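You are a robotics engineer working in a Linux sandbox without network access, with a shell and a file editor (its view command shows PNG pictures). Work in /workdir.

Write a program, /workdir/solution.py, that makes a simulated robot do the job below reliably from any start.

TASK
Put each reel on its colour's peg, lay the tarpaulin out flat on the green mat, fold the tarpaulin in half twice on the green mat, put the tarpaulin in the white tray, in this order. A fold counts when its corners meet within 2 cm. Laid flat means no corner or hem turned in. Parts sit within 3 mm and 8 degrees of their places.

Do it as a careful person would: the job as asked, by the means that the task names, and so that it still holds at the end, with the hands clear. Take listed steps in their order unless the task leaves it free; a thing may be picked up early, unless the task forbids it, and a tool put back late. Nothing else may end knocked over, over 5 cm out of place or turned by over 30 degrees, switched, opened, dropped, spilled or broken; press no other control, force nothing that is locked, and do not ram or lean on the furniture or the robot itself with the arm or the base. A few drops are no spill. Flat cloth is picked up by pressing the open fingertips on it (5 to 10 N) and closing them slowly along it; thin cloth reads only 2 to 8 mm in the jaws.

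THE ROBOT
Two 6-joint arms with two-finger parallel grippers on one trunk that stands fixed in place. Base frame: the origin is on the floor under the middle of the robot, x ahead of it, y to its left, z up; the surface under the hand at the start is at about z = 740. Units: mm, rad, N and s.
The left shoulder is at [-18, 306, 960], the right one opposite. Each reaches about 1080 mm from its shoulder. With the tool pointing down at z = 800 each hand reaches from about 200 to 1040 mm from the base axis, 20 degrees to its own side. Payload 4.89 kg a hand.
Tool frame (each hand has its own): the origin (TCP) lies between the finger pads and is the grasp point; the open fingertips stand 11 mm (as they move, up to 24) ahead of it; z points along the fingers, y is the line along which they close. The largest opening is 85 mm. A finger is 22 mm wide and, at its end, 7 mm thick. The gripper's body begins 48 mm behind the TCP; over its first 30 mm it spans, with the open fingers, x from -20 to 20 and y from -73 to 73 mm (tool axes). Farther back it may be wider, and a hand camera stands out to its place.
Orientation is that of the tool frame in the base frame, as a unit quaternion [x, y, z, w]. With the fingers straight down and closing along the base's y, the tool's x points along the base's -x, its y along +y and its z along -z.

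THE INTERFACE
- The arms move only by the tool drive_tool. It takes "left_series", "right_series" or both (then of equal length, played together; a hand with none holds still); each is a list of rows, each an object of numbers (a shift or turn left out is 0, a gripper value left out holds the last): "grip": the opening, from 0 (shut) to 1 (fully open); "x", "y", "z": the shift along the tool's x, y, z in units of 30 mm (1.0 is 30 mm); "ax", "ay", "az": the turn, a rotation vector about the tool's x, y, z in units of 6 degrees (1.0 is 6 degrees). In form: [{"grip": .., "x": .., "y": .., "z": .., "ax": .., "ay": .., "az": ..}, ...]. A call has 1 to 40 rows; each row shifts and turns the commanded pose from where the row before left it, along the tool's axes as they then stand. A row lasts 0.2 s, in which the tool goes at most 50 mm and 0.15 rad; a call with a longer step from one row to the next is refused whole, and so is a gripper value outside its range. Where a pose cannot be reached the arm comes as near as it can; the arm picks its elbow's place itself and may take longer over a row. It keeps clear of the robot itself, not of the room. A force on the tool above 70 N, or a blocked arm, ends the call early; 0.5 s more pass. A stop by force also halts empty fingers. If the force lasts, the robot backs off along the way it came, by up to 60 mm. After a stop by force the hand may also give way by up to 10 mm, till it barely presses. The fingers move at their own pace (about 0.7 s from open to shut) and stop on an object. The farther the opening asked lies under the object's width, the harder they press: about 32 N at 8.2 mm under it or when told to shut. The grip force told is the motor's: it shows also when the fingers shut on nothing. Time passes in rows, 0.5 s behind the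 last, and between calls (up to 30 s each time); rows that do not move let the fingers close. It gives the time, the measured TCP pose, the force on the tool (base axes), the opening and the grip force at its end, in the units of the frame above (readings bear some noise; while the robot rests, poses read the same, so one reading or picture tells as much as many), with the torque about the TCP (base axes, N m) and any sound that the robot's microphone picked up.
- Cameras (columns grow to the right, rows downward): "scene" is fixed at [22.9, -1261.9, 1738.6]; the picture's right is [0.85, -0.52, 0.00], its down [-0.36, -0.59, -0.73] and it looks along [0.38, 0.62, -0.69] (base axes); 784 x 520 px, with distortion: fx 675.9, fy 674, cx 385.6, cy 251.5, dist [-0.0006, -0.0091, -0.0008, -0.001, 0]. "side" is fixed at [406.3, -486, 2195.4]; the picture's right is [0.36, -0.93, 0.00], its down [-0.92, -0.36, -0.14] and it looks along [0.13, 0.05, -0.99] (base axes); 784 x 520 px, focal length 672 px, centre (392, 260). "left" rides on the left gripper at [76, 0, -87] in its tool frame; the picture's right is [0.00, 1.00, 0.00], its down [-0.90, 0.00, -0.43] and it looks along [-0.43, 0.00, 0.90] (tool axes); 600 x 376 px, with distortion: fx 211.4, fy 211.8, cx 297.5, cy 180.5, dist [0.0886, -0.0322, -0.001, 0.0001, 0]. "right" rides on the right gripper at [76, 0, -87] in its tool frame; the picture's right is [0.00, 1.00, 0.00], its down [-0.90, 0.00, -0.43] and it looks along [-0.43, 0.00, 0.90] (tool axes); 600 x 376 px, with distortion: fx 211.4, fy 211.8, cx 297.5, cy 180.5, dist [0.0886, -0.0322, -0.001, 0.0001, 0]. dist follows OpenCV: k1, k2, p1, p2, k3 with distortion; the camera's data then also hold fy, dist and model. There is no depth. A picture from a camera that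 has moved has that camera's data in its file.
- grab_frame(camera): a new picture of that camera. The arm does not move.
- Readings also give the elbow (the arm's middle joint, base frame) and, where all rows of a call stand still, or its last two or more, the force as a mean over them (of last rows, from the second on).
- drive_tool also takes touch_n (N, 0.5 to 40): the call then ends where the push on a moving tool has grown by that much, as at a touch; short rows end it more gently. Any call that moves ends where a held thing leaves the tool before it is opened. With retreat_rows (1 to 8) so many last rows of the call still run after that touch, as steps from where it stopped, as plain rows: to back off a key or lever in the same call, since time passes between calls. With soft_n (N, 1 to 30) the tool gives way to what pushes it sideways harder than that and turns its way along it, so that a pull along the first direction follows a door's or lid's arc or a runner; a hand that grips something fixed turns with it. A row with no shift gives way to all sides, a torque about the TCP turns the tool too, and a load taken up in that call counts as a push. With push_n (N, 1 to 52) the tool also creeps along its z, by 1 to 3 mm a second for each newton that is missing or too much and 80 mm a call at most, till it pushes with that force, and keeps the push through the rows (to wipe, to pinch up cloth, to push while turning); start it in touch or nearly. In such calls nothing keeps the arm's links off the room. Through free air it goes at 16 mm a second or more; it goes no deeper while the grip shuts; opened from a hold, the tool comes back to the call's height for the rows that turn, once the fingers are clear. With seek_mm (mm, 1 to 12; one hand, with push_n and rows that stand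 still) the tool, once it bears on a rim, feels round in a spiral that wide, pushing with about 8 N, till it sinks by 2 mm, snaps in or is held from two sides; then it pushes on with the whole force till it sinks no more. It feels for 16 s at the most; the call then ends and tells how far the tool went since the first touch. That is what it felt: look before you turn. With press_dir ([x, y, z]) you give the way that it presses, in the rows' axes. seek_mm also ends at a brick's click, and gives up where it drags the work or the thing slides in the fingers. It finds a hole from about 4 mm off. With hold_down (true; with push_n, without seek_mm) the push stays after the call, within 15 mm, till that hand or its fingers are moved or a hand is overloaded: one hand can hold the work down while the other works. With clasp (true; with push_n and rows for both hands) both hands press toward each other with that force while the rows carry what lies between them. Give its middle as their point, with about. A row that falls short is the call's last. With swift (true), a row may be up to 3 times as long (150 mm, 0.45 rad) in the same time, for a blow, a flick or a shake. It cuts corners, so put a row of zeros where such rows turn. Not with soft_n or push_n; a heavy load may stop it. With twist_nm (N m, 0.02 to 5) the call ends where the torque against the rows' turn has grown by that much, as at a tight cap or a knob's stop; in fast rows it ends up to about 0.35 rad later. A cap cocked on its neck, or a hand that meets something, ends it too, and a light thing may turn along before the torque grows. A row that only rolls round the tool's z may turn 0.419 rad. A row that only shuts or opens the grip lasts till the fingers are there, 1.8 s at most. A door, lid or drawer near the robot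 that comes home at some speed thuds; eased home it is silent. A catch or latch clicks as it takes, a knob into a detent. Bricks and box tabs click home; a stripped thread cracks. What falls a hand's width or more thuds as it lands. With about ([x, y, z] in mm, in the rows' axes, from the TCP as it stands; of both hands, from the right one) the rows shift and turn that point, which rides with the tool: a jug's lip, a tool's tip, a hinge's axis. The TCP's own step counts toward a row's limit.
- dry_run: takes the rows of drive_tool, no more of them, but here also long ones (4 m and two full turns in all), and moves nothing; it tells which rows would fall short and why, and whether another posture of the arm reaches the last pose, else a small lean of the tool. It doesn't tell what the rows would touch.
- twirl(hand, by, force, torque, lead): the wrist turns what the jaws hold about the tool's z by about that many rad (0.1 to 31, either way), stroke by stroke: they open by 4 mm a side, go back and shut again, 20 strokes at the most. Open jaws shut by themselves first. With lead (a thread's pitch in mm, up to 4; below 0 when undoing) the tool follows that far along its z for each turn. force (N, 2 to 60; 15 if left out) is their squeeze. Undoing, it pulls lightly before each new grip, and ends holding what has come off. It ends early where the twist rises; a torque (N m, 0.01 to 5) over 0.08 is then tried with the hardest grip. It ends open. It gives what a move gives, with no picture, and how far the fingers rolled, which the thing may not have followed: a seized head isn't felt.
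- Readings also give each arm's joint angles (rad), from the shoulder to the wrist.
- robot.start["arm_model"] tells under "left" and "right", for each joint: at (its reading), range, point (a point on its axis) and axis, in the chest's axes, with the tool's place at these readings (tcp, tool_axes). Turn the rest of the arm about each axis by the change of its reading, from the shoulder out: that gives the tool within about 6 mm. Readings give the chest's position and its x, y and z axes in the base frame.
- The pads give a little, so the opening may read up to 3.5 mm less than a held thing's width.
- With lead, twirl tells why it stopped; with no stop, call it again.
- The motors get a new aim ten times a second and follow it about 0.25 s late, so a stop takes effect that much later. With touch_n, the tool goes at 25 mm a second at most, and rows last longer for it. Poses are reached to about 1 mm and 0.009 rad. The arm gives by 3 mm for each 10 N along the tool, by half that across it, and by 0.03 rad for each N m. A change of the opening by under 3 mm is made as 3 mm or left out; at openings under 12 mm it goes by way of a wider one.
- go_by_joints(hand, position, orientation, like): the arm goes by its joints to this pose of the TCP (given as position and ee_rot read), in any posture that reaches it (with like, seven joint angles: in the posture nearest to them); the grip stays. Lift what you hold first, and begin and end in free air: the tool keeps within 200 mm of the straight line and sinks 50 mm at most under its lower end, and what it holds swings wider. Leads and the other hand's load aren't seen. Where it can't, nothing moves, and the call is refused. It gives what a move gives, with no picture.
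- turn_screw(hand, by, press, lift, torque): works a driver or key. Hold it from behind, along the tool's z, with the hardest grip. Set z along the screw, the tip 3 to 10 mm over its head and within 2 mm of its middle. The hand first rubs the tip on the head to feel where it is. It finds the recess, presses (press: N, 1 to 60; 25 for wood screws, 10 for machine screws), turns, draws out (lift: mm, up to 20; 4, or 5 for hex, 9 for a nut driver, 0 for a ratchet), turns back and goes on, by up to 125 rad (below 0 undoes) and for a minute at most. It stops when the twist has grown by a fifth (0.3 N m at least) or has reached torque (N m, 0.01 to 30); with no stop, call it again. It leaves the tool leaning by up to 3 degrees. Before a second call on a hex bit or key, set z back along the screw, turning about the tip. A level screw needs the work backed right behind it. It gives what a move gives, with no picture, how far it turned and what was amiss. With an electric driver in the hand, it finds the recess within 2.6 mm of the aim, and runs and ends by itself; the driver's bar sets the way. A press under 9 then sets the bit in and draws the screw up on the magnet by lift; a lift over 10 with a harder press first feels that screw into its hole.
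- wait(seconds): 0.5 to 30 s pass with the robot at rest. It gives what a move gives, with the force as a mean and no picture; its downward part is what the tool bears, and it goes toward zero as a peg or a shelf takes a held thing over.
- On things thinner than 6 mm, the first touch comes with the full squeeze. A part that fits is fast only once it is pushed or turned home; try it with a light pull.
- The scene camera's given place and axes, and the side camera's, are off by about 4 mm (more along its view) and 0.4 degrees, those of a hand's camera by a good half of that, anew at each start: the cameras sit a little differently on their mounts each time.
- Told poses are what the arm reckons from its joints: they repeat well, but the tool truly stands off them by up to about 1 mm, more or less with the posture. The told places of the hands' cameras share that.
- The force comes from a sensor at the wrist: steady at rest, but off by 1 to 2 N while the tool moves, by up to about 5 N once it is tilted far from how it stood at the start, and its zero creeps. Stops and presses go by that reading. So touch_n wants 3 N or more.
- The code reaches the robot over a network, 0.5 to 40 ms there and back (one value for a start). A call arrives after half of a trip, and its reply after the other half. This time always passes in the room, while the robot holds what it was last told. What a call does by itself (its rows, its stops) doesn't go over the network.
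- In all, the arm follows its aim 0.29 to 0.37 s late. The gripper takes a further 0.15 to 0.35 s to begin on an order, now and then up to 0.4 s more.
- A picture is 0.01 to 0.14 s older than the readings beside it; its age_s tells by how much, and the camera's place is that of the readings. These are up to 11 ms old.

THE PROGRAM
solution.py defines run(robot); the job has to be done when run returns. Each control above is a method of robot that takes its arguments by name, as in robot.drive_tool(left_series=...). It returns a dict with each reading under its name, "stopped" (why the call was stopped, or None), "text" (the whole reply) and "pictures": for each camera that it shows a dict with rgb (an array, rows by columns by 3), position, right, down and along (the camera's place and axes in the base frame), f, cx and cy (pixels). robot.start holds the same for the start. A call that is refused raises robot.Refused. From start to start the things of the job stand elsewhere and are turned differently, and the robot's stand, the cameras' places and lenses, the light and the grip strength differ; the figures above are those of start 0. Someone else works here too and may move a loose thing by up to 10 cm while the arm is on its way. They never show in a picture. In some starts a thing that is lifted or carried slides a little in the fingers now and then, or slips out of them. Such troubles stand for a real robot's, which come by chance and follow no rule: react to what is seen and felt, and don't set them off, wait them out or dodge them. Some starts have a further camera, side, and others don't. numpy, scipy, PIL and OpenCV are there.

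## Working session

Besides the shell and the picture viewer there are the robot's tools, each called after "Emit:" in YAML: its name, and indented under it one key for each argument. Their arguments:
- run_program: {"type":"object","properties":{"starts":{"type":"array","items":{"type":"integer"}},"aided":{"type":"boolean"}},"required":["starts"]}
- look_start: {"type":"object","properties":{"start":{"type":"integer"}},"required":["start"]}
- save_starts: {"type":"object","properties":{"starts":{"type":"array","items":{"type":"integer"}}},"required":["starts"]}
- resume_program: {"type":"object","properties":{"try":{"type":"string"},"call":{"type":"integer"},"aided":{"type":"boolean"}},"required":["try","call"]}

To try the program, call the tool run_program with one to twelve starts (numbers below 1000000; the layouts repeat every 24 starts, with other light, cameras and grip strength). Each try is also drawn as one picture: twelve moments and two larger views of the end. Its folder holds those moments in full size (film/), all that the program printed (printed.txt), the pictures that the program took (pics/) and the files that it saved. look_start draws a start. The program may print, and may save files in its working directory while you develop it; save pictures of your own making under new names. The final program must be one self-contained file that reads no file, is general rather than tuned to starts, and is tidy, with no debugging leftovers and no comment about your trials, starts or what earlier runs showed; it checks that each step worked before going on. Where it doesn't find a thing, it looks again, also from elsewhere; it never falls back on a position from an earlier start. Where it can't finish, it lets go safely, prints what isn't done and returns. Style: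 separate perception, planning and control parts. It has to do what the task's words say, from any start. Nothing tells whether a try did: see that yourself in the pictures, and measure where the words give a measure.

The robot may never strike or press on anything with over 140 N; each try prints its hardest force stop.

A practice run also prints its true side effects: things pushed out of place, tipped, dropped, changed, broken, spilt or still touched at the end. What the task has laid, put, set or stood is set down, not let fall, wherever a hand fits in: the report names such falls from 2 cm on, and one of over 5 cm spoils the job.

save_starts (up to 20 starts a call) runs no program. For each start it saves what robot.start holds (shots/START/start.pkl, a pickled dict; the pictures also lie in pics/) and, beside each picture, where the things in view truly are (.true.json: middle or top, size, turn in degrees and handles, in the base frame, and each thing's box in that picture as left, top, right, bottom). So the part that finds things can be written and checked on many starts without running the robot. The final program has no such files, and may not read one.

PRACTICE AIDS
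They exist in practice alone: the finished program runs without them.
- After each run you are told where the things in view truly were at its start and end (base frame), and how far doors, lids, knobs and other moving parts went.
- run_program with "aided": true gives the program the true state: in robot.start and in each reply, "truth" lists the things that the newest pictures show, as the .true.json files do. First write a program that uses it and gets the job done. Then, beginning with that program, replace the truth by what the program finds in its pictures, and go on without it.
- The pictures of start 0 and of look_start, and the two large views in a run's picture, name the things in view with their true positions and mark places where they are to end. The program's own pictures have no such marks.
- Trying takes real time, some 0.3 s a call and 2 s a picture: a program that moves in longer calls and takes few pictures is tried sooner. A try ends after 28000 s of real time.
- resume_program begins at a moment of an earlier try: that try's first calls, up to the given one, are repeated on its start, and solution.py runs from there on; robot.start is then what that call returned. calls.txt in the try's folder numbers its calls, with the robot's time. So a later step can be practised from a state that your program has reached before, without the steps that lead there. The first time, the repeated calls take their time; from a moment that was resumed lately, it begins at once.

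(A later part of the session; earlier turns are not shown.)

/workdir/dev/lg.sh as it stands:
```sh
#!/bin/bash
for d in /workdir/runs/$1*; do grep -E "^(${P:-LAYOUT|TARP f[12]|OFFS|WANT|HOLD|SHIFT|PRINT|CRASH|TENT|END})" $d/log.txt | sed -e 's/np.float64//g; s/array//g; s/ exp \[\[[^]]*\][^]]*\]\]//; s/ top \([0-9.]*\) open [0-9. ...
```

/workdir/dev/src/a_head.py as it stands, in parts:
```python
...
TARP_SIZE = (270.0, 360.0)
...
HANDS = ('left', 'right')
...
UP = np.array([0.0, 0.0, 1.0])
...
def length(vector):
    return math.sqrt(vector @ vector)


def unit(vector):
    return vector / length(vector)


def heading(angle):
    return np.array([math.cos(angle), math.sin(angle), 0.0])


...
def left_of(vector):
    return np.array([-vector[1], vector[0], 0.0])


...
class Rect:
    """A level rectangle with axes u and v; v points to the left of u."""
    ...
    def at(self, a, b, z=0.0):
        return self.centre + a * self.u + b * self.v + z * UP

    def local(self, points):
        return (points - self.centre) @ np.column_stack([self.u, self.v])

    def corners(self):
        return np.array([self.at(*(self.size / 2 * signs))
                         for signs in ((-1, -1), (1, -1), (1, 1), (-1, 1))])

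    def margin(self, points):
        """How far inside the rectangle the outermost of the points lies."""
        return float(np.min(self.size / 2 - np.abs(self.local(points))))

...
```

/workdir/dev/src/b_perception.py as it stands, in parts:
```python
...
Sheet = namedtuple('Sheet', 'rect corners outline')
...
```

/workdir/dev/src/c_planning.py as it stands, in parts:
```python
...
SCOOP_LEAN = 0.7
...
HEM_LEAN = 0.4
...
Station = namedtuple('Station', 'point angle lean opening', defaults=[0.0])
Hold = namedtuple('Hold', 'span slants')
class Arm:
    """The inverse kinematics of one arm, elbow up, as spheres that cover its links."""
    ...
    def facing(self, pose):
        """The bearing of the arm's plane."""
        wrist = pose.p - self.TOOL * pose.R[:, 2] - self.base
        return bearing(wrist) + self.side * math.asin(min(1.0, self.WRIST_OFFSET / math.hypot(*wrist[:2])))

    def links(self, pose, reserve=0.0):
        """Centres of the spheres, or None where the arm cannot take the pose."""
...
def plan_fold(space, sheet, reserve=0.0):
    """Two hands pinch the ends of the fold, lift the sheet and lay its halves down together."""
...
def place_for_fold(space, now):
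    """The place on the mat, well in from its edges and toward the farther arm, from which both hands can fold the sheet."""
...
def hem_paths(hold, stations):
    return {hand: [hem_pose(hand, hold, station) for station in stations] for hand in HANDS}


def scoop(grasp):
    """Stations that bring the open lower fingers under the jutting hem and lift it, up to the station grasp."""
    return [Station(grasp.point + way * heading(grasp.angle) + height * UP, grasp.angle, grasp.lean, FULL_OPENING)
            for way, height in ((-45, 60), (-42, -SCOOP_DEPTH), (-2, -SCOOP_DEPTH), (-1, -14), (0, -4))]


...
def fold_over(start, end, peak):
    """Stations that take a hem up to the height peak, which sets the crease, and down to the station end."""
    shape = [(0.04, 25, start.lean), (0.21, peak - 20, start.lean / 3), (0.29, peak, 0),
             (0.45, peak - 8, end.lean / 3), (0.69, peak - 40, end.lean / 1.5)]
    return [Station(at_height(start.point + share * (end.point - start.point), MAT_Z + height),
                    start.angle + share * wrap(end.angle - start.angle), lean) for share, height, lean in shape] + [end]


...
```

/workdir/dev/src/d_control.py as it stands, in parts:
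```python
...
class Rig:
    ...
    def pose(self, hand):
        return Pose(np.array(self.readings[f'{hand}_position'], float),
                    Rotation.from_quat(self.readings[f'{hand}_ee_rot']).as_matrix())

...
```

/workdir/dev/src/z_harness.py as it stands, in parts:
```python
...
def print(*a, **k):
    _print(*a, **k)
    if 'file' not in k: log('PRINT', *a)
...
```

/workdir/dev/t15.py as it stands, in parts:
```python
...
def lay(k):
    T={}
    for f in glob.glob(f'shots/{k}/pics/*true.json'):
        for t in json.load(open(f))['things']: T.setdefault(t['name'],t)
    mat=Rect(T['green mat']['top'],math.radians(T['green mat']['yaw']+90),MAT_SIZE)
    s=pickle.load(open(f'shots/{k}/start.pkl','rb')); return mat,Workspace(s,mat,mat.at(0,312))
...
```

```bash
cd /workdir; cat dev/src/b_perception.py
```

```text
# ======================================================================
# Perception
# ======================================================================

Blob = namedtuple('Blob', 'centre area outline surround')
Tray = namedtuple('Tray', 'outline bay')
Sheet = namedtuple('Sheet', 'rect corners outline')


def greenness(rgb):
    return (rgb[..., 1] - np.maximum(rgb[..., 0], rgb[..., 2])) / rgb.max(-1)


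class View:
    """One picture with the geometry of its camera."""

    def __init__(self, camera, picture):
        self.rgb = np.asarray(picture['rgb'], np.float32) / 255
        self.position = np.array(picture['position'], float)
        self.axes = np.array([picture['right'], picture['down'], picture['along']], float)
        self.matrix = np.array([[picture['f'], 0, picture['cx']],
                                [0, picture.get('fy', picture['f']), picture['cy']],
                                [0, 0, 1]], float)
        self.distortion = np.array(picture.get('dist', np.zeros(5)), float)
        self.finger_slope = 0.12 if camera in HANDS else math.inf
        coarse = cv2.resize(self.rgb, None, fx=0.25, fy=0.25, interpolation=cv2.INTER_AREA) + 1e-3
        mat = coarse[greenness(coarse) > 0.12]
        self.mat_brightness = float(np.percentile(mat[:, 1], 65)) if len(mat) > 400 else 0.31
        self.mat_greenness = float(np.median(greenness(mat))) if len(mat) > 400 else 0.28

    def remounted(self, mount):
        """This view with its camera shifted (mm) and turned (mrad) along its own axes."""
        view = copy.copy(self)
        view.position = self.position + mount[:3] @ self.axes
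        view.axes = turn(mount[3:] / 1000) @ self.axes
        return view

    def project(self, points):
        """Pixels of the points, and whether each is in the picture and clear of the fingers."""
        local = (points - self.position) @ self.axes.T
        depth = np.maximum(local[..., 2], 1e-3)
        x, y = np.clip(local[..., 0] / depth, -2, 2), np.clip(local[..., 1] / depth, -2, 2)
        k1, k2, p1, p2, k3 = self.distortion
        r2 = x * x + y * y
        radial = 1 + r2 * (k1 + r2 * (k2 + r2 * k3))
        bent = np.stack([x * radial + 2 * p1 * x * y + p2 * (r2 + 2 * x * x),
                         y * radial + 2 * p2 * x * y + p1 * (r2 + 2 * y * y)], -1)
        pixels = bent * self.matrix.diagonal()[:2] + self.matrix[:2, 2]
        inside = np.all((pixels > 1) & (pixels < np.array(self.rgb.shape[1::-1]) - 2), -1)
        return pixels, inside & (r2 < 2.4) & (y < self.finger_slope)

    def sample(self, points):
        """Colours at a grid of points, and whether each point is seen."""
        pixels, seen = self.project(points)
        colours = cv2.remap(self.rgb, np.float32(pixels), None, cv2.INTER_CUBIC)
        return np.clip(colours, 1e-3, 1), seen

    def on_plane(self, pixels, z):
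        flat = cv2.undistortPointsIter(np.float64(pixels).reshape(-1, 1, 2), self.matrix, self.distortion,
                                       None, None, (cv2.TERM_CRITERIA_COUNT, 20, 0)).reshape(-1, 2)
        rays = np.column_stack([flat, np.ones(len(flat))]) @ self.axes
        return self.position + rays * ((z - self.position[2]) / rays[:, 2])[:, None]


class TopView:
    """A view laid out on a level plane, in cells of step mm."""

    def __init__(self, view, area, z, step=1.0):
        a, b = (np.arange(-half, half, step) for half in area.size / 2)
        self.area, self.z, self.step, self.eye = area, z, step, view.position
        self.mat_greenness = view.mat_greenness
        self.points = area.at(a[:, None, None], b[None, :, None], z)
        colours, self.seen = view.sample(self.points)
        self.rgb = cv2.GaussianBlur(colours, (0, 0), 0.8) / view.mat_brightness

    def mask(self, colour):
        red, green, blue = np.moveaxis(self.rgb, -1, 0)
        bright = self.rgb.max(-1)
        saturation = 1 - self.rgb.min(-1) / bright
        if colour == 'green':
            found = (greenness(self.rgb) > 0.12) & (green - red > 0.27 * bright) & (bright > 0.3)
        elif colour == 'vivid green':
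            found = (greenness(self.rgb) > self.mat_greenness + 0.1) & (bright > 0.45)
        elif colour == 'blue':
            found = (blue - green > 0.11 * bright) & (blue - red > 0.2 * bright) & (bright < 2.2)
        elif colour == 'red':
            found = red - np.maximum(green, blue) > 0.5 * bright
        elif colour == 'yellow':
            found = (np.minimum(red, green) - blue > 0.42 * bright) & (red > 0.85 * green)
        else:
            found = (bright < 0.68) & (saturation < 0.33)
        return found & self.seen

    def columns(self, columns):
        """The cells in which upright cylinders, each (place, radius, top), show."""
        covered = np.zeros(self.seen.shape, np.uint8)
        for place, radius, top in columns:
            for z in np.arange(TRAY_FLOOR_Z, top + 1, 2.0):
                scale = (self.eye[2] - self.z) / (self.eye[2] - z)
                cell = (self.area.local(self.eye + scale * (place - self.eye)) + self.area.size / 2) / self.step
                cv2.circle(covered, (round(cell[1]), round(cell[0])), round(radius * scale / self.step), 1, -1)
        return covered > 0

    def blobs(self, mask, least_area, gap=3.0, speck=3.0):
        """The patches of mask, largest first, with gaps closed and specks removed."""
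        mask = np.uint8(mask)
        for operation, size in ((cv2.MORPH_CLOSE, gap), (cv2.MORPH_OPEN, speck)):
            mask = cv2.morphologyEx(mask, operation, self._disc(size))
        found = []
        for contour in cv2.findContours(mask, cv2.RETR_EXTERNAL, cv2.CHAIN_APPROX_NONE)[0]:
            if cv2.contourArea(contour) * self.step ** 2 < least_area:
                continue
            inside = cv2.drawContours(np.zeros_like(mask), [contour], 0, 1, -1)
            ring = (cv2.dilate(inside, self._disc(14)) > cv2.dilate(inside, self._disc(6))) & self.seen
            found.append(Blob(centre=self.points[inside > 0].mean(0),
                              area=inside.sum() * self.step ** 2,
                              outline=self.points[contour[:, 0, 1], contour[:, 0, 0]],
                              surround=np.median(self.rgb[ring].min(-1)) if ring.any() else 0.0))
        return sorted(found, key=lambda blob: -blob.area)

    def _disc(self, diameter):
        cells = 2 * int(diameter / self.step / 2) + 1
        return cv2.getStructuringElement(cv2.MORPH_ELLIPSE, (cells, cells))


def find_mat(views):
    """The mat, with v pointing to the end at which the tarpaulin lies, and the tarpaulin's middle."""
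    tops = [TopView(view, Rect((600, 0), 0.0, (1400, 2200)), MAT_Z, 3.0) for view in views]
    green = tops[0].blobs(np.any([top.mask('green') for top in tops], 0), 50000, gap=15, speck=30)
    blue = tops[0].blobs(np.any([top.mask('blue') for top in tops], 0), 15000, speck=15)
    if not green or not blue:
        return None
    seen = Rect.around(green[0].outline)
    tarp = min(blue, key=lambda blob: apart(blob.centre, seen.centre) / blob.area).centre
    seen = seen.facing(-left_of(tarp - seen.centre))
    a, b = seen.local(green[0].outline).T
    near, far = (np.median(a[side * a > seen.size[0] / 2 - 25]) for side in (-1, 1))
    end = np.median(b[b < 25 - seen.size[1] / 2])
    return Rect(seen.at((near + far) / 2, end + MAT_SIZE[1] / 2), seen.angle, MAT_SIZE), tarp


def shades(colour):
    return ('vivid green', 'green') if colour == 'green' else (colour,)


def round_patches(view, area, colour, z, ignored=()):
    """Patches of this colour, apart from the ignored columns, that have about the size of a reel or a peg's disc."""
    top = TopView(view, area, z, 1.5)
    masks = [top.mask(shade) & ~top.columns(ignored) for shade in shades(colour)]
    patches = [patch for mask in masks for patch in top.blobs(mask, 220 if ignored else 350, gap=7, speck=8)]
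    return [patch for patch in patches if patch.area < 2400 and Rect.around(patch.outline).size.max() < 75]


def find_pegs(view, area):
    """Rough places of the pegs: patches on white, one of each colour, that make an even row."""
    patches = [[patch.centre for patch in round_patches(view, area, colour, TRAY_FLOOR_Z + 4) if patch.surround > 1.1]
               for colour in COLOURS]

    def unevenness(places):
        places = np.array(places)
        along = places @ np.linalg.svd(places - places.mean(0))[2][0]
        steps = np.diff(places[np.argsort(along)], axis=0)
        return np.linalg.norm(steps - steps.mean(0), axis=1).max() + abs(length(steps.mean(0)) - TRAY_SIZE[1] / 4.25)

    row = min(itertools.product(*patches), key=unevenness, default=None)
    return dict(zip(COLOURS, row)) if row and unevenness(row) < 25 else None


def peg_columns(peg, margin):
    return [(peg, DISC_RADIUS + margin, TRAY_FLOOR_Z), (peg, PEG_RADIUS + margin, PEG_TOP_Z)]


def find_reel(view, area, colour, pegs):
    """Rough place of the reel of this colour, if it is seen off its peg."""
    patches = round_patches(view, area, colour, MAT_Z + REEL_HEIGHT / 2, peg_columns(pegs[colour], 5))
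    best = max(patches, key=lambda patch: patch.area ** 1.5 / Rect.around(patch.outline).size.max() ** 2, default=None)
    return None if best is None else best.centre


def find_fallen_reel(view, guess, colour, pegs, seated):
    """The square that a reel on its side shows from above, or None; pegs may hide a part of it."""
    top = TopView(view, Rect(guess, 0.0, (110, 110)), MAT_Z + REEL_RADIUS + 4)
    hidden = top.columns(peg_columns(pegs[colour], 1.5) + [(peg, PEG_RADIUS, PEG_TOP_Z) for peg in pegs.values()]
                         + [(pegs[name], REEL_RADIUS, TRAY_FLOOR_Z + REEL_HEIGHT) for name in seated])
    cells = np.stack(np.meshgrid(*[np.arange(-28.0, 29)] * 2, [0.0], indexing='ij'), -1)[:, :, 0]
    fits = []
    for shade, angle in itertools.product(shades(colour), np.radians(np.arange(0, 90, 3))):
        own = cv2.morphologyEx(np.uint8(top.mask(shade)), cv2.MORPH_CLOSE, np.ones((5, 5))) * 2.0 - 1
        outside = np.abs(Rect((0, 0), angle, (0, 0)).local(cells)).max(-1) - (REEL_RADIUS + REEL_HEIGHT / 2) / 2
        square = np.clip(-outside, -1, 1) * (outside < 4)
        votes = np.where(hidden, 0.0, own)
        score = cv2.filter2D(votes, -1, np.maximum(square, 0)) + cv2.filter2D(np.maximum(votes, 0), -1, 2 * np.minimum(square, 0))
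        best = np.unravel_index(score.argmax(), score.shape)
        fits.append((score[best], top.points[best], angle))
    score, centre, angle = max(fits, key=lambda fit: fit[0])
    return Rect(centre, angle, (2 * REEL_RADIUS,) * 2) if score > 170 else None


def find_circle(view, guess, radius):
    """Centre and rim pixels of a level circle that lies within a few mm of guess, or None."""
    angles = np.linspace(0, 2 * math.pi, 72, endpoint=False)
    spokes = np.array([heading(angle) for angle in angles])
    centre = guess
    for slack in (6.0, 2.5):
        radii = np.arange(radius - slack, radius + slack, 0.1)
        points = centre + spokes[:, None] * radii[None, :, None]
        colours, seen = view.sample(points)
        edges = np.linalg.norm(gaussian_filter1d(colours, 6, axis=1, order=1, mode='nearest'), axis=-1)
        rim = points[np.arange(len(angles)), edges.argmax(1)][seen.all(1)]
        if len(rim) < 50:
            return None
        fit = least_squares(lambda c, rim=rim: np.linalg.norm(rim[:, :2] - c[:2], axis=1) - c[2],
                            [*centre[:2], radius], loss='cauchy', f_scale=0.3)
        centre = at_height(fit.x, guess[2])
    on_rim = abs(fit.fun) < 0.7
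    if on_rim.sum() < 42 or abs(fit.x[2] - radius) > 1.3:
        return None
    return centre, view.project(rim[on_rim])[0]


def find_round_top(view, guess, colour, radius, reach):
    """Like find_circle, for a round face of this colour within reach of guess."""
    patches = round_patches(view, Rect(guess, 0.0, (2 * reach + 60,) * 2), colour, guess[2])
    patch = min(patches, key=lambda patch: apart(patch.centre, guess), default=None)
    if patch is None or apart(patch.centre, guess) > reach:
        return None
    return find_circle(view, patch.centre, radius)


def fit_mount(sightings):
    """The camera's error on its mount that makes views of the same discs agree, and the discs' places.

    Each sighting is (view, colour, rough centre, rim pixels). Returns None if they are too few or disagree.
    """
    if len({id(sighting[0]) for sighting in sightings}) < 3:
        return None
    rough = {colour: centre[:2] for _, colour, centre, _ in sightings}
    colours = list(rough)

    def misfit(x):
        centres = dict(zip(colours, x[7:].reshape(-1, 2)))
        rims = [np.linalg.norm(view.remounted(x[:6]).on_plane(pixels, TRAY_FLOOR_Z)[:, :2] - centres[colour], axis=1)
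                - x[6] for view, colour, _, pixels in sightings]
        return np.concatenate(rims + [x[:3] / 2, x[3:6] / 4])

    x = least_squares(misfit, np.concatenate([np.zeros(6), [DISC_RADIUS], *rough.values()])).x
    if np.std(misfit(x)) > 0.8:
        return None
    return x[:6], {colour: at_height(centre, TRAY_FLOOR_Z) for colour, centre in zip(colours, x[7:].reshape(-1, 2))}


def reel_is_seated(view, peg, colour):
    """Whether, seen from aslant, the reel shows beyond its disc just as far as a seated one does."""
    away = unit(at_height(peg - view.position, 0.0))
    slope = apart(peg, view.position) / (view.position[2] - TRAY_FLOOR_Z - REEL_HEIGHT)
    shares = []
    for height in (REEL_HEIGHT, REEL_HEIGHT + 14 / slope):
        far_side = Rect(peg + away * (REEL_RADIUS - 5), bearing(away), (4, 12))
        shares.append(TopView(view, far_side, TRAY_FLOOR_Z + height).mask(colour).mean())
    return shares[0] > 0.5 > shares[1]


def find_tray(view, pegs):
    """The tray, which extends from the row of pegs to the side that is white."""
    places = np.array([at_height(place, 0.0) for place in pegs.values()])
    middle = places.mean(0)
    row = np.linalg.svd(places - middle)[2][0]

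    def whiteness(way):
        top = TopView(view, Rect(middle + 100 * way, bearing(way), (80, 140)), TRAY_FLOOR_Z, 4.0)
        return np.median(top.rgb[top.seen].min(-1)) if top.seen.any() else 0.0

    way = max((left_of(row), -left_of(row)), key=whiteness)
    if whiteness(way) < 1.2:
        return None
    return Tray(Rect(middle + PEGS_TO_TRAY * way, bearing(way), TRAY_SIZE),
                Rect(middle + PEGS_TO_BAY * way, bearing(way), BAY_SIZE))


def find_table_edge(view, mat, side):
    """The frame on the table's front edge, level with the mat's middle and with u pointing inward; or None."""
    top = TopView(view, Rect(mat.at(-mat.size[0] / 2 - 55, side), mat.angle, (80, 460)), TABLE_Z)
    clear = (top.seen & ~top.mask('blue') & ~top.mask('green')).all(0)
    steps = np.linalg.norm(gaussian_filter1d(top.rgb, 1.0, axis=0, order=1), axis=-1)
    points = top.points[steps.argmax(0), np.arange(len(clear))][clear]
    if len(points) < 60:
        return None
    depth, along = mat.local(points).T
    fit = least_squares(lambda line: np.append(line[0] + line[1] * (along - side) - depth, 300 * line[1]),
                        [np.median(depth), 0], loss='cauchy')
    if np.mean(abs(fit.fun) < 1.5) < 0.6:
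        return None
    return Rect(mat.at(fit.x[0] - fit.x[1] * side, 0), mat.angle - fit.x[1], (0, 0))


def corner_of(outline, outward):
    """Where the two edges meet that form the outline's corner in the direction outward."""
    reach = outline @ outward
    tip = outline[reach > reach.max() - 1].mean(0)
    offsets = outline - tip
    near = abs(np.linalg.norm(offsets, axis=1) - 20) < 14
    edges = [outline[near & (side * offsets @ left_of(outward) > 0), :2] for side in (-1, 1)]
    if min(map(len, edges)) < 8:
        return tip
    normals = [np.linalg.svd(edge - edge.mean(0))[2][1] for edge in edges]
    meeting = np.linalg.lstsq(normals, [normal @ edge.mean(0) for normal, edge in zip(normals, edges)], rcond=None)[0]
    return at_height(meeting, tip[2]) if apart(meeting, tip) < 7 else tip


def find_sheet(view, expected, z):
    """The tarpaulin near the expected rectangle, with its axes named as those of that rectangle."""
    top = TopView(view, expected.grown(170), z)
    patches = top.blobs(top.mask('blue'), 6000, gap=5, speck=0)
    if not patches:
        return None
    outline = patches[0].outline
    rect = Rect.around(outline).facing(expected.u)
    corners = np.array([corner_of(outline, heading(rect.angle + (2 * k - 3) * math.pi / 4)) for k in range(4)])
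    return sheet_with(corners, outline)


def sheet_with(corners, outline):
    along_u = (corners[1] + corners[2] - corners[0] - corners[3]) / 2
    along_v = (corners[2] + corners[3] - corners[0] - corners[1]) / 2
    rect = Rect(corners.mean(0), bearing(along_u - left_of(along_v)), (length(along_u), length(along_v)))
    return Sheet(rect, corners, outline)


def straightened(sheet, flat):
    """The sheet as it would lie if its near hem did not droop, with the sides as long as those of flat."""
    corners = sheet.corners.copy()
    for near, far in ((0, 1), (3, 2)):
        corners[near] = corners[far] + unit(corners[near] - corners[far]) * apart(flat.corners[near], flat.corners[far])
    return sheet_with(corners, sheet.outline)


def sheet_facing(sheet, direction):
    """The same sheet, with its axes and corners renamed so that u is nearest to direction."""
    rect = sheet.rect.facing(direction)
    quarters = round((rect.angle - sheet.rect.angle) / (math.pi / 2))
    return sheet._replace(rect=rect, corners=np.roll(sheet.corners, -quarters, axis=0))


def find_corner(view, guess, outward):
    """The corner of the tarpaulin that lies near guess beside the shut fingers, or None."""
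    view = copy.copy(view)
    view.finger_slope = 0.5
    top = TopView(view, Rect(guess, 0.0, (130, 130)), guess[2], 0.7)
    patches = top.blobs(top.mask('blue'), 500, gap=3, speck=0)
    corner = corner_of(patches[0].outline, outward) if patches else None
    return corner if patches and apart(corner, guess) < 45 else None
```

```bash
cd /workdir; cat dev/xlib.py; cat dev/lp.py dev/ed.py; ls shots | head -30; cat > dev/t16.py <<'E'
exec(open('/workdir/dev/t15.py').read().split("if __name__")[0])
def why(space,hand,pose):
    arm=space.arms[hand]
    x,y,z=pose.R.T
    ahead=heading(arm.facing(pose)); outward=arm.side*left_of(ahead)
    wa=unit((z@ahead)*UP-z[2]*ahead); wrist=pose.p-arm.TOOL*z; bend=wrist-arm.WRIST*wa; end=bend+arm.WRIST_OFFSET*outward
    span=length(end-arm.base); roll=math.acos(np.clip(-(x@wa),-1,1))
    l=arm.links(pose,-200)
    wall=None if l is None else np.max(space.mat.local(l)[:,1]+Arm.RADII)-space.limit
    return round(span), round(roll,2), None if wall is None else round(wall)
if __name__=='__main__':
  for k in (0,11,6):
    mat,space=lay(k)
    print(k,mat.centre,math.degrees(mat.angle),{h:space.arms[h].base for h in HANDS}, space.limit)
    for side in (-97,0,97):
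        g=Station(mat.at(-215,side,745),mat.angle,SCOOP_LEAN); e=Station(mat.at(-235+275-24,side,754),mat.angle,-HEM_LEAN)
        st=scoop(g)+fold_over(g,e,125)
        for hand in HANDS:
          for sl in (-0.3,0,0.3,0.6):
            print('  ',side,hand,sl,[why(space,hand,p) for p in hem_paths(Hold(131,dict.fromkeys(HANDS,sl)),[st[1],st[4],st[7],st[-1]])[hand]])
E
python3 dev/t16.py
```

```text
# ---- resume helpers
import re as _re, os as _os, json as _json
def _nums(s): return [float(x) for x in _re.findall(r'-?\d+\.?\d*(?:e-?\d+)?', s)]
def run(robot):
    n = int(_os.path.basename(_os.getcwd())[:3]); k = int(_os.getcwd().split('start')[1])
    P = dict(DEFAULTS); P.update(PARAMS.get(n, {})); globals()['P'] = P
    log('LAYOUT', k % 24, PARAMS.get(n, {}), _time.strftime('%H:%M:%S'))
    R = _Robot(robot)
    job = Job(R)
    start = _pk.load(open(f'/workdir/shots/{k}/start.pkl', 'rb'))
    for l in open(f'/workdir/runs/{PARENT}_start{k}/log.txt'):
        if l.startswith('CALIB') and 'None' not in l: job.rig.mounts[l.split()[1]] = np.array(_nums(l[:l.index('{')]))
        if l.startswith('SURVEY'):
            x = _nums(l); mat = Rect(x[:2], math.radians(x[2]), MAT_SIZE)
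            job.space = job.rig.space = Workspace(start, mat, mat.at(0, x[5] - 100))
            job.tray = Tray(Rect(x[11:13], math.radians(x[13]), TRAY_SIZE), Rect(x[6:8], math.radians(x[8]), BAY_SIZE))
        if l.startswith('SHEET 1') and job.sheet is None:
            x = _nums(l); c = np.array([[x[11 + 2 * i], x[12 + 2 * i], 0] for i in range(4)])
            job.sheet = Sheet(Rect(x[1:3], math.radians(x[3]), x[4:6]), c, c)
    job.hands = job.space.hands_near(job.space.mat.centre)
    job.folds_done = 1; job.open_side = -job.sheet.rect.u; job.lower_shift = 10 * job.space.mat.u; globals().update(P)
    try: experiment(job)
    except Exception: log('CRASH', _tb.format_exc()); _print('CRASH')
    log('END', _time.strftime('%H:%M:%S'), R.clock)
def snap(job, tag, cams=('scene',)):
    for c in cams: job.rig.view(c)
    _tarp(job.rig.robot, tag)
def true_corners(job):
    return np.array([at_height(c, 0) for c in job.rig.robot.thing('tarpaulin')['own_corners']], float)
import sys,pickle,json,glob,time,os
exec(''.join(open(f).read() for f in sorted(glob.glob('/workdir/dev/src/[a-e]_*.py'))))
np.set_printoptions(precision=2,suppress=True,linewidth=200)
def pic(f):
    f=f.replace('.png',''); d=json.load(open(f+'.json')); d['rgb']=cv2.imread(f+'.png')[:,:,::-1].copy()
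    return View(f.split('_')[-1],d)
def show(ims,cols=None,name='dev/o.jpg'):
    ims=[np.uint8(np.clip(i if i.ndim==3 else np.repeat(i[...,None],3,2),0,1)*255)[:,:,::-1] for i in map(np.float32,ims)]
    h=max(i.shape[0] for i in ims); w=max(i.shape[1] for i in ims)
    ims=[cv2.copyMakeBorder(i,0,h-i.shape[0]+2,0,w-i.shape[1]+2,0) for i in ims]; cols=cols or len(ims)
    while len(ims)%cols: ims.append(np.zeros_like(ims[0]))
    cv2.imwrite('/workdir/'+name,np.vstack([np.hstack(ims[i:i+cols]) for i in range(0,len(ims),cols)]),[1,92])
def sub(path, old, new, count=1):
    s=open(path).read(); assert old in s, (path, old[:60]); open(path,'w').write(s.replace(old,new,count))
def cut(path, start, end, new):
    s=open(path).read(); i=s.index(start); j=s.index(end,i) if end else len(s); open(path,'w').write(s[:i]+new+s[j:])
A,B,C,D,E,Z=['/workdir/dev/src/'+n for n in ('a_head.py','b_perception.py','c_planning.py','d_control.py','e_job.py','z_harness.py')]
0
1
10
11
12
13
14
15
16
17
18
19
2
20
21
22
23
3
4
5
6
7
8
9
0 [ 636. -438.    0.] -45.0 {'left': array([ 60. , 419.8, 960. ]), 'right': array([  60. , -420.2,  960. ])} 412.0Traceback (most recent call last):
  File "/workdir/dev/t16.py", line 20, in <module>
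    print('  ',side,hand,sl,[why(space,hand,p) for p in hem_paths(Hold(131,dict.fromkeys(HANDS,sl)),[st[1],st[4],st[7],st[-1]])[hand]])
                             ~~~^^^^^^^^^^^^^^
  File "/workdir/dev/t16.py", line 8, in why
    l=arm.links(pose,-200)
  File "<string>", line 580, in links
ValueError: math domain error
```

```bash
cd /workdir; sed -i 's/l=arm.links(pose,-200)/l=arm.links(pose,-13)/' dev/t16.py; python3 dev/t16.py
```

```text
0 [ 636. -438.    0.] -45.0 {'left': array([ 60. , 419.8, 960. ]), 'right': array([  60. , -420.2,  960. ])} 412.0
   -97 left -0.3 [(617, 1.35, -242), (651, 1.36, -237), (827, 1.36, None), (1075, 1.43, None)]
   -97 left 0 [(585, 1.46, -202), (621, 1.46, -198), (805, 1.46, -191), (1060, 1.49, None)]
   -97 left 0.3 [(573, 1.54, -160), (609, 1.55, -159), (785, 1.55, -156), (1041, 1.56, None)]
   -97 left 0.6 [(582, 1.64, -111), (618, 1.63, -110), (770, 1.65, -104), (1020, 1.62, None)]
   -97 right -0.3 [(188, 0.51, -438), (193, 0.67, -440), (341, 1.03, -436), (520, 1.28, -436)]
   -97 right 0 [(135, 0.88, None), (131, 1.02, None), (289, 1.25, -514), (486, 1.41, -514)]
   -97 right 0.3 [(112, 1.3, None), (85, 1.39, None), (242, 1.5, -566), (453, 1.54, -566)]
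   -97 right 0.6 [(134, 2.3, None), (86, 2.43, None), (206, 1.81, -578), (423, 1.68, -593)]
   0 left -0.3 [(584, 1.48, -189), (620, 1.48, -187), (798, 1.48, -183), (1052, 1.5, None)]
   0 left 0 [(559, 1.57, -148), (595, 1.57, -148), (785, 1.57, -148), (1044, 1.57, None)]
   0 left 0.3 [(553, 1.67, -86), (590, 1.66, -85), (775, 1.67, -82), (1033, 1.64, None)]
   0 left 0.6 [(569, 1.8, -29), (606, 1.78, -28), (769, 1.78, -19), (1020, 1.72, None)]
   0 right -0.3 [(286, 0.32, -343), (290, 0.45, -343), (415, 0.84, -339), (576, 1.16, -339)]
   0 right 0 [(222, 0.64, -417), (224, 0.76, -418), (351, 1.01, -417), (530, 1.26, -418)]
   0 right 0.3 [(180, 0.92, -373), (173, 1.02, -428), (287, 1.18, -469), (485, 1.36, -469)]
   0 right 0.6 [(164, 1.18, -417), (145, 1.26, -464), (229, 1.38, -496), (442, 1.47, -496)]
   97 left -0.3 [(564, 1.6, -131), (600, 1.6, -131), (780, 1.59, -134), (1037, 1.59, None)]
   97 left 0 [(545, 1.69, -67), (582, 1.68, -66), (776, 1.68, -66), (1037, 1.65, None)]
   97 left 0.3 [(548, 1.8, -6), (585, 1.79, -4), (775, 1.78, 2), (1034, 1.72, None)]
   97 left 0.6 [(570, 1.97, 48), (607, 1.94, 52), (778, 1.91, 64), (1028, 1.8, None)]
   97 right -0.3 [(386, 0.2, -246), (390, 0.31, -246), (495, 0.71, -242), (640, 1.05, -242)]
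   97 right 0 [(317, 0.5, -321), (320, 0.61, -320), (424, 0.84, -320), (586, 1.13, -320)]
   97 right 0.3 [(268, 0.75, -368), (267, 0.84, -368), (353, 0.95, -372), (530, 1.2, -372)]
   97 right 0.6 [(242, 0.94, -366), (234, 1.01, -391), (285, 1.05, -399), (477, 1.26, -399)]
11 [810. 240.   0.] 0.0 {'left': array([ 60. , 420. , 960.3]), 'right': array([  60. , -420. ,  960.3])} 412.0
   -97 left -0.3 [(376, 1.25, -278), (405, 1.28, -262), (580, 1.31, -220), (815, 1.4, -241)]
   -97 left 0 [(335, 1.41, -229), (365, 1.43, -218), (552, 1.44, -191), (797, 1.49, -203)]
   -97 left 0.3 [(313, 1.56, -169), (344, 1.57, -169), (527, 1.57, -167), (776, 1.57, -166)]
   -97 left 0.6 [(316, 1.74, -111), (347, 1.72, -119), (509, 1.72, -110), (754, 1.66, -105)]
   -97 right -0.3 [(577, 0.77, -440), (599, 0.82, -440), (746, 0.95, -436), (945, 1.15, None)]
   -97 right 0 [(524, 0.98, -514), (546, 1.02, -514), (691, 1.05, -514), (903, 1.21, None)]
   -97 right 0.3 [(485, 1.11, -562), (507, 1.14, -562), (639, 1.13, -566), (858, 1.26, None)]
   -97 right 0.6 [(468, 1.2, -585), (489, 1.22, -585), (594, 1.18, -593), (813, 1.29, -593)]
   0 left -0.3 [(331, 1.45, -212), (361, 1.46, -204), (543, 1.47, -185), (788, 1.51, -194)]
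   0 left 0 [(296, 1.61, -150), (328, 1.61, -154), (527, 1.6, -154), (779, 1.59, -153)]
   0 left 0.3 [(284, 1.79, -86), (317, 1.77, -98), (516, 1.74, -90), (768, 1.68, -83)]
   0 left 0.6 [(295, 2.05, -38), (330, 1.99, -51), (511, 1.91, -33), (756, 1.78, -20)]
   0 right -0.3 [(658, 0.65, -343), (678, 0.71, -343), (815, 0.86, -339), (1003, 1.08, None)]
   0 right 0 [(602, 0.87, -418), (622, 0.92, -418), (755, 0.95, -418), (954, 1.13, None)]
   0 right 0.3 [(560, 1.02, -465), (580, 1.05, -465), (698, 1.01, -469), (903, 1.16, None)]
   0 right 0.6 [(538, 1.1, -488), (558, 1.12, -488), (648, 1.04, -496), (852, 1.16, None)]
   97 left -0.3 [(302, 1.66, -131), (333, 1.65, -137), (520, 1.64, -139), (770, 1.61, -136)]
   97 left 0 [(276, 1.83, -67), (310, 1.8, -82), (517, 1.77, -75), (771, 1.69, -67)]
   97 left 0.3 [(276, 2.05, -17), (312, 1.99, -32), (519, 1.91, -14), (770, 1.78, 2)]
   97 left 0.6 [(300, 2.37, 7), (337, 2.28, 13), (529, 2.09, 44), (768, 1.89, 65)]
   97 right -0.3 [(744, 0.55, -246), (762, 0.61, -246), (889, 0.78, None), (1065, 1.01, None)]
   97 right 0 [(685, 0.79, -320), (703, 0.83, -320), (825, 0.86, None), (1012, 1.06, None)]
   97 right 0.3 [(640, 0.94, -368), (658, 0.97, -368), (764, 0.91, -372), (955, 1.07, None)]
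   97 right 0.6 [(614, 1.02, -391), (632, 1.05, -391), (710, 0.91, -399), (900, 1.04, None)]
6 [760. 240.   0.] 0.0 {'left': array([ 59.9, 419.8, 960. ]), 'right': array([  59.9, -420.2,  960. ])} 412.0
   -97 left -0.3 [(336, 1.2, -289), (362, 1.24, -268), (537, 1.29, -215), (768, 1.39, -239)]
   -97 left 0 [(292, 1.39, -233), (319, 1.41, -223), (506, 1.43, -188), (748, 1.48, -202)]
   -97 left 0.3 [(267, 1.56, -170), (295, 1.57, -169), (480, 1.57, -167), (726, 1.57, -167)]
   -97 left 0.6 [(267, 1.77, -101), (296, 1.75, -116), (460, 1.73, -112), (704, 1.67, -106)]
   -97 right -0.3 [(549, 0.7, -440), (569, 0.76, -440), (711, 0.91, -436), (904, 1.13, None)]
   -97 right 0 [(494, 0.92, -514), (514, 0.97, -514), (654, 1.02, -514), (860, 1.19, None)]
   -97 right 0.3 [(453, 1.07, -562), (473, 1.11, -562), (599, 1.1, -566), (813, 1.24, -566)]
   -97 right 0.6 [(433, 1.16, -585), (452, 1.19, -585), (551, 1.15, -593), (766, 1.27, -593)]
   0 left -0.3 [(286, 1.43, -214), (314, 1.45, -208), (497, 1.46, -183), (739, 1.5, -194)]
   0 left 0 [(248, 1.62, -147), (278, 1.61, -152), (480, 1.61, -154), (729, 1.59, -153)]
   0 left 0.3 [(233, 1.83, -70), (265, 1.8, -95), (468, 1.76, -92), (717, 1.69, -84)]
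   0 left 0.6 [(241, 2.14, -18), (275, 2.06, -52), (463, 1.94, -36), (706, 1.79, -22)]
   0 right -0.3 [(634, 0.58, -343), (652, 0.64, -343), (784, 0.82, -339), (964, 1.06, None)]
   0 right 0 [(576, 0.82, -418), (594, 0.87, -418), (721, 0.91, -418), (913, 1.11, None)]
   0 right 0.3 [(532, 0.97, -465), (549, 1.01, -465), (661, 0.98, -469), (860, 1.14, None)]
   0 right 0.6 [(508, 1.06, -488), (525, 1.09, -488), (608, 1.0, -496), (808, 1.13, -496)]
   97 left -0.3 [(255, 1.68, -123), (283, 1.66, -134), (472, 1.64, -139), (720, 1.62, -137)]
   97 left 0 [(225, 1.87, -46), (258, 1.83, -79), (469, 1.78, -78), (721, 1.7, -68)]
   97 left 0.3 [(222, 2.14, 7), (258, 2.06, -37), (472, 1.94, -18), (720, 1.8, 0)]
   97 left 0.6 [(248, 2.51, 20), (284, 2.39, 1), (483, 2.13, 38), (719, 1.91, 62)]
   97 right -0.3 [(722, 0.49, -246), (738, 0.54, -246), (860, 0.74, None), (1028, 0.99, None)]
   97 right 0 [(661, 0.73, -320), (678, 0.78, -320), (794, 0.83, -320), (973, 1.03, None)]
   97 right 0.3 [(615, 0.89, -368), (631, 0.93, -368), (730, 0.87, -372), (914, 1.04, None)]
   97 right 0.6 [(587, 0.99, -391), (603, 1.02, -391), (674, 0.88, -399), (858, 1.01, None)]
```

View /workdir/start0/pics/000_scene.png

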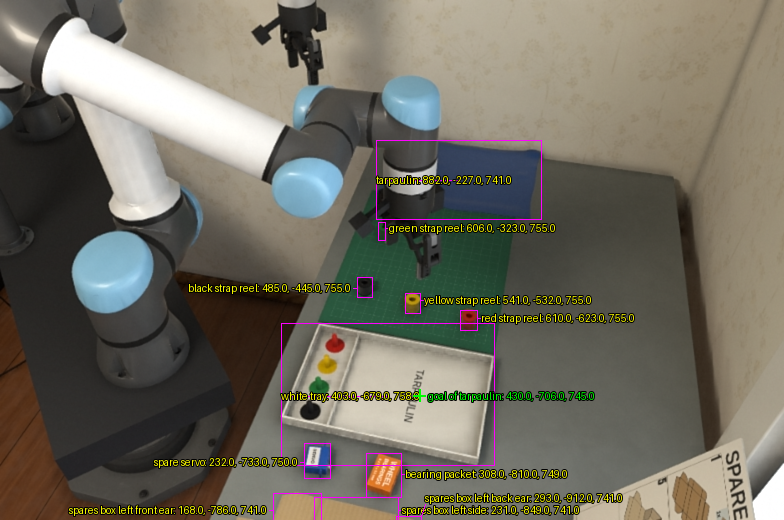

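```bash
cd /workdir; cat > dev/t17.py <<'E'
exec(open('/workdir/dev/t16.py').read().split("if __name__")[0])
for k in range(24):
    mat,space=lay(k); print(k,mat.centre[:2],round(math.degrees(mat.angle)),end='; ')
print()
for k in (11,6,0,4):
    mat,space=lay(k)
    for q,a,b in ((1,0,-12),(1,-12,-12),(1,-12,-48),(0,-12,-12),(0,-18,-12)):
        size=TARP_SIZE
        place=Rect(mat.at(a,b),mat.angle+q*math.pi/2,size)
        print(k,q,a,b,'margin',round(mat.margin(place.corners())),[r for r in (0,4,8,12) if plan_fold(space,Sheet(place,place.corners(),place.corners()),reserve=r)])
    pl=place_for_fold(space,Rect(mat.at(0,312),mat.angle+math.pi/2,TARP_SIZE)); print(k, pl and (mat.local(pl.centre), math.degrees(pl.angle-mat.angle)))
E
python3 dev/t17.py
```

```text
Traceback (most recent call last):
  File "/workdir/dev/t17.py", line 1, in <module>
    exec(open('/workdir/dev/t16.py').read().split("if __name__")[0])
    ~~~~^^^^^^^^^^^^^^^^^^^^^^^^^^^^^^^^^^^^^^^^^^^^^^^^^^^^^^^^^^^^
  File "<string>", line 1
    exec(open('/workdir/dev/t15.py').read().split("
                                                  ^
SyntaxError: unterminated string literal (detected at line 1)
```

```bash
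cd /workdir; sed -n '1,/^if __name__/p' dev/t15.py | sed '$d' > dev/lay.py; sed -n '2,/^if __name__/p' dev/t16.py | sed '$d' >> dev/lay.py; sed -i "1s#.*#exec(open('/workdir/dev/lay.py').read())#" dev/t17.py; python3 dev/t17.py
```

```text
0 [ 636. -438.] -45; 1 [760. 190.] 0; 2 [710. 240.] 0; 3 [710. 240.] 0; 4 [710. 290.] 0; 5 [660. 290.] 0; 6 [760. 240.] 0; 7 [760. 190.] 0; 8 [560. 140.] 0; 9 [710. 140.] 0; 10 [710. 190.] 0; 11 [810. 240.] 0; 12 [710. 240.] 0; 13 [660. 190.] 0; 14 [560. 140.] 0; 15 [710. 240.] 0; 16 [710. 140.] 0; 17 [660. 290.] 0; 18 [710. 140.] 0; 19 [560. 140.] 0; 20 [710. 190.] 0; 21 [710. 190.] 0; 22 [660. 190.] 0; 23 [810. 240.] 0; 
11 1 0 -12 margin -15 []
11 1 -12 -12 margin -27 []
11 1 -12 -48 margin -27 []
11 0 -12 -12 margin 13 [0, 4]
11 0 -18 -12 margin 12 [0, 4, 8, 12]
11 None
6 1 0 -12 margin -15 [0, 4]
6 1 -12 -12 margin -27 [0, 4, 8, 12]
6 1 -12 -48 margin -27 [0, 4, 8, 12]
6 0 -12 -12 margin 13 [0, 4, 8, 12]
6 0 -18 -12 margin 12 [0, 4, 8, 12]
6 (array([-12.,   0.]), 0.0)
0 1 0 -12 margin -15 []
0 1 -12 -12 margin -27 []
0 1 -12 -48 margin -27 []
0 0 -12 -12 margin 13 [0, 4, 8, 12]
0 0 -18 -12 margin 12 [0, 4, 8, 12]
0 (array([-12.,   0.]), 0.0)
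4 1 0 -12 margin -15 [0, 4, 8, 12]
4 1 -12 -12 margin -27 [0, 4, 8, 12]
4 1 -12 -48 margin -27 [0, 4, 8, 12]
4 0 -12 -12 margin 13 [0, 4, 8, 12]
4 0 -18 -12 margin 12 [0, 4, 8, 12]
4 (array([-12.,   0.]), 0.0)
```

```bash
cd /workdir; grep -h "PRINT" runs/*/log.txt | sort | uniq -c | sort -rn | head -30; P="LAYOUT|SHEET [12]|TARP f[12]|OFFS|HOLD" dev/lg.sh 027 170 | grep -v STOP | tail -62
```

```text
     20 PRINT Done.
      8 PRINT black reel, once more: it does not stand where it was seen
      6 PRINT yellow reel, once more: no hand can take it to its peg
      6 PRINT Not done: the first fold; the second fold; the tarpaulin in the tray.
      4 PRINT red reel, once more: it does not stand where it was seen
      4 PRINT green reel, once more: it was not found
      4 PRINT green reel, once more: it does not stand where it was seen
      4 PRINT Stopped: it does not stand where it was seen.
      4 PRINT Stopped: it does not lie flat on the mat.
      4 PRINT Not done: the second fold; the tarpaulin in the tray.
      4 PRINT Not done: laying the tarpaulin out; the first fold; the second fold; the tarpaulin in the tray.
      3 PRINT The yellow reel: the fingers missed it.
      3 PRINT Stopped: the tarpaulin was not found.
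      2 PRINT Not done: the green reel on its peg; the yellow reel on its peg; the red reel on its peg; laying the tarpaulin out; the first fold; the second fold; the tarpaulin in the tray.
      2 PRINT Not done: the black reel on its peg; the green reel on its peg; the yellow reel on its peg; the red reel on its peg; laying the tarpaulin out; the first fold; the second fold; the tarpaulin in the tray.
      1 PRINT yellow reel, once more: it is no longer where it was seen
      1 PRINT red reel, once more: stopped in row 6 (left hand): the held thing left the tool; the commanded pose is now the measured one
      1 PRINT green reel, once more: stopped in row 10 (left hand): the held thing left the tool; the commanded pose is now the measured one
      1 PRINT green reel, once more: it is not seen on its peg
      1 PRINT black reel, once more: the fingers missed it
      1 PRINT black reel, once more: stopped in row 12 (left hand): the held thing left the tool; the commanded pose is now the measured one
      1 PRINT black reel, once more: it was not found
      1 PRINT black reel, once more: it is no longer where it was seen
      1 PRINT The yellow reel: stopped in row 9 (left hand): the held thing left the tool; the commanded pose is now the measured one.
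      1 PRINT The yellow reel: it slipped out of the fingers.
      1 PRINT The red reel: it is no longer where it was seen.
      1 PRINT The green reel: the fingers missed it.
      1 PRINT The green reel: it slipped out of the fingers.
      1 PRINT The black reel: the fingers missed it.
      1 PRINT Stopped: the tray was not found.
LAYOUT 6 {} 19:50:54
SHEET 1 [[745.4 150.7] -90.9 [183.6 277.1]] [[611,242],[603,59],[880,59],[888,243]]
TARP f1 [[889,242,743],[880,238,745],[611,241,745],[618,237,743]] top 758.0 MAX 10.0
SHEET 1 [[756.8 201.1] 83.8 [181.9 275.6]] [[882,98],[906,281],[634,302],[605,124]]
TARP f1 [[606,123,743],[615,127,745],[882,100,746],[876,104,743]] top 758.0 MAX 10.0
SHEET 1 [[664.8 153.9] 2.8 [270.8 177.7]] [[530,58],[801,72],[798,256],[530,230]]
TARP f1 [[528,53,730],[536,58,736],[803,73,746],[795,76,743]] top 758.0 MAX 11.2
HOLD 132 {'left': (-0.0),'right': (0.6)} edge [[548.9 239. ] 0.2 [0. 0.]] open [2.8,3.6]
OFFS right [ 2.3 -2.2] other [19.8 11.1] flap 24.3
OFFS right [9.4 8.8] other [15.7 20.3] flap 24.3
OFFS right [-6.8 10.7] other [-3.9 25.1] flap 24.3
SHEET 2 [[744.3 144.3] 7.0 [128.  187.7]] [[694,47],[821,56],[795,245],[668,229]]
TARP f2 [[819,57,750],[819,63,748],[820,74,744],[810,76,743]] top 760.0 MAX 22.2
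SHEET 2 [[747.  145.8] -174.5 [132.4 189.1]] [[803,241],[671,238],[691,42],[823,62]]
TARP f2 [[673,236,750],[672,231,747],[672,220,744],[682,218,743]] top 759.0 MAX 21.3
SHEET 2 [[589.9 150.3] -4.2 [128.8 171.2]] [[523,79],[652,51],[655,233],[529,239]]
TARP f2 [[528,244,736],[528,238,733],[528,228,729],[536,224,732]] top 759.0 MAX 21.9
HOLD 121 {'left': (-0.0),'right': (0.1)} edge [[548.9 239. ] 0.2 [0. 0.]] open [4.4,4.8]
SHEET 2 [[ 811.  -104.5] 4.1 [118.7 196.9]] [[761,-209],[875,-196],[865,-4],[743,-9]]
TARP f2 [[744,-10,749],[743,-17,748],[741,-29,746],[752,-32,746]] top 773.0 MAX 23.6
LAYOUT 8 {} 19:50:53
SHEET 1 [[545.9 128.2] -92.0 [179.9 274.3]] [[414,221],[404,40],[676,37],[690,215]]
TARP f1 [[690,217,743],[680,213,745],[412,222,745],[420,217,743]] top 758.0 MAX 11.0
SHEET 1 [[567.6 127.9] 82.5 [180.  274.3]] [[690,23],[718,203],[447,231],[415,55]]
TARP f1 [[414,55,743],[424,56,745],[689,24,745],[682,29,743]] top 758.0 MAX 10.2
SHEET 1 [[466.1  52.2] 3.7 [269.8 176.1]] [[332,-46],[604,-26],[596,155],[332,125]]
TARP f1 [[330,-50,733],[338,-46,739],[604,-26,745],[596,-22,743]] top 758.0 MAX 10.8
HOLD 131 {'left': (-0.0),'right': (0.1)} edge [[351.2 137. ] 0.1 [0. 0.]] open [2.5,2.8]
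OFFS right [-4.1  1.1] other [13.4 13.1] flap 24.0
OFFS right [5.9 7. ] other [15.  21.8] flap 24.0
OFFS right [-0.8 10. ] other [ 4.7 23.8] flap 24.0
SHEET 2 [[539.5  51.4] 5.9 [130.6 192.2]] [[483,-52],[613,-37],[595,156],[466,139]]
TARP f2 [[613,-37,747],[610,-30,746],[613,-23,745],[604,-20,743]] top 764.0 MAX 19.6
SHEET 2 [[540.9  49.7] -176.4 [131.7 186.9]] [[600,144],[469,142],[481,-50],[613,-37]]
TARP f2 [[468,142,747],[471,136,746],[468,129,745],[476,126,743]] top 760.0 MAX 18.3
SHEET 2 [[391.8  44.3] -3.0 [128.  175.1]] [[326,-34],[454,-53],[457,129],[330,135]]
TARP f2 [[327,140,735],[329,133,734],[327,126,731],[335,123,733]] top 760.0 MAX 18.9
HOLD 128 {'left': (-0.0),'right': (0.1)} edge [[351.2 137. ] 0.1 [0. 0.]] open [4.7,4.0]
SHEET 2 [[ 606.3 -200.3] 5.9 [130.  193.9]] [[548,-305],[683,-289],[659,-97],[535,-111]]
TARP f2 [[534,-111,750],[536,-118,749],[535,-125,746],[542,-128,746]] top 765.0 MAX 19.2
LAYOUT 9 {} 19:50:54
SHEET 1 [[690.6 118.6] -90.6 [181.1 274.6]] [[558,208],[549,26],[825,30],[831,210]]
TARP f1 [[832,210,743],[820,206,745],[559,206,746],[563,203,743]] top 758.0 MAX 12.8
SHEET 1 [[718.  118.5] 83.4 [179.7 272. ]] [[839,18],[868,196],[597,219],[568,41]]
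TARP f1 [[570,39,743],[583,41,745],[841,15,746],[838,18,743]] top 758.0 MAX 13.3
SHEET 1 [[612.9  52.6] 3.5 [268.3 176.4]] [[479,-46],[748,-25],[745,156],[479,126]]
TARP f1 [[480,-52,734],[491,-48,740],[750,-27,746],[747,-25,743]] top 758.0 MAX 13.2
HOLD 132 {'left': (-0.0),'right': (0.1)} edge [[499.2 137. ] 0.1 [0. 0.]] open [2.2,2.2]
OFFS right [-1.4 -0.6] other [18.7 11.9] flap 23.7
OFFS right [12.6  8.7] other [18.1 23.5] flap 23.7
OFFS right [-3.5 13.6] other [-1.7 27.7] flap 23.7
SHEET 2 [[692.6  54.5] 5.2 [130.8 191.9]] [[635,-47],[766,-35],[749,158],[620,143]]
TARP f2 [[765,-37,746],[762,-30,745],[764,-21,744],[757,-20,743]] top 764.0 MAX 19.0
SHEET 2 [[694.2  56.4] -177.5 [133.8 191.2]] [[758,155],[624,149],[631,-44],[764,-35]]
TARP f2 [[625,147,746],[628,141,745],[626,132,744],[633,131,743]] top 761.0 MAX 18.1
SHEET 2 [[539.1  47.4] -3.3 [126.  173.5]] [[475,-27],[601,-52],[603,132],[478,136]]
TARP f2 [[478,140,734],[480,133,733],[478,124,730],[485,123,732]] top 761.0 MAX 18.5
SHEET 2 [[539.8  35.9] -5.5 [127.8 174.5]] [[473,-36],[598,-66],[608,118],[480,128]]
TARP f2 [[481,130,738],[483,123,737],[481,115,734],[488,113,735]] top 761.0 MAX 18.6
HOLD 124 {'left': (-0.0),'right': (0.1)} edge [[499.2 137. ] 0.1 [0. 0.]] open [4.1,4.4]
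SHEET 2 [[ 754.1 -201.6] 1.9 [131.4 193.9]] [[688,-301],[827,-296],[812,-104],[689,-105]]
TARP f2 [[690,-108,747],[692,-115,747],[690,-128,746],[701,-131,746]] top 765.0 MAX 25.5
```

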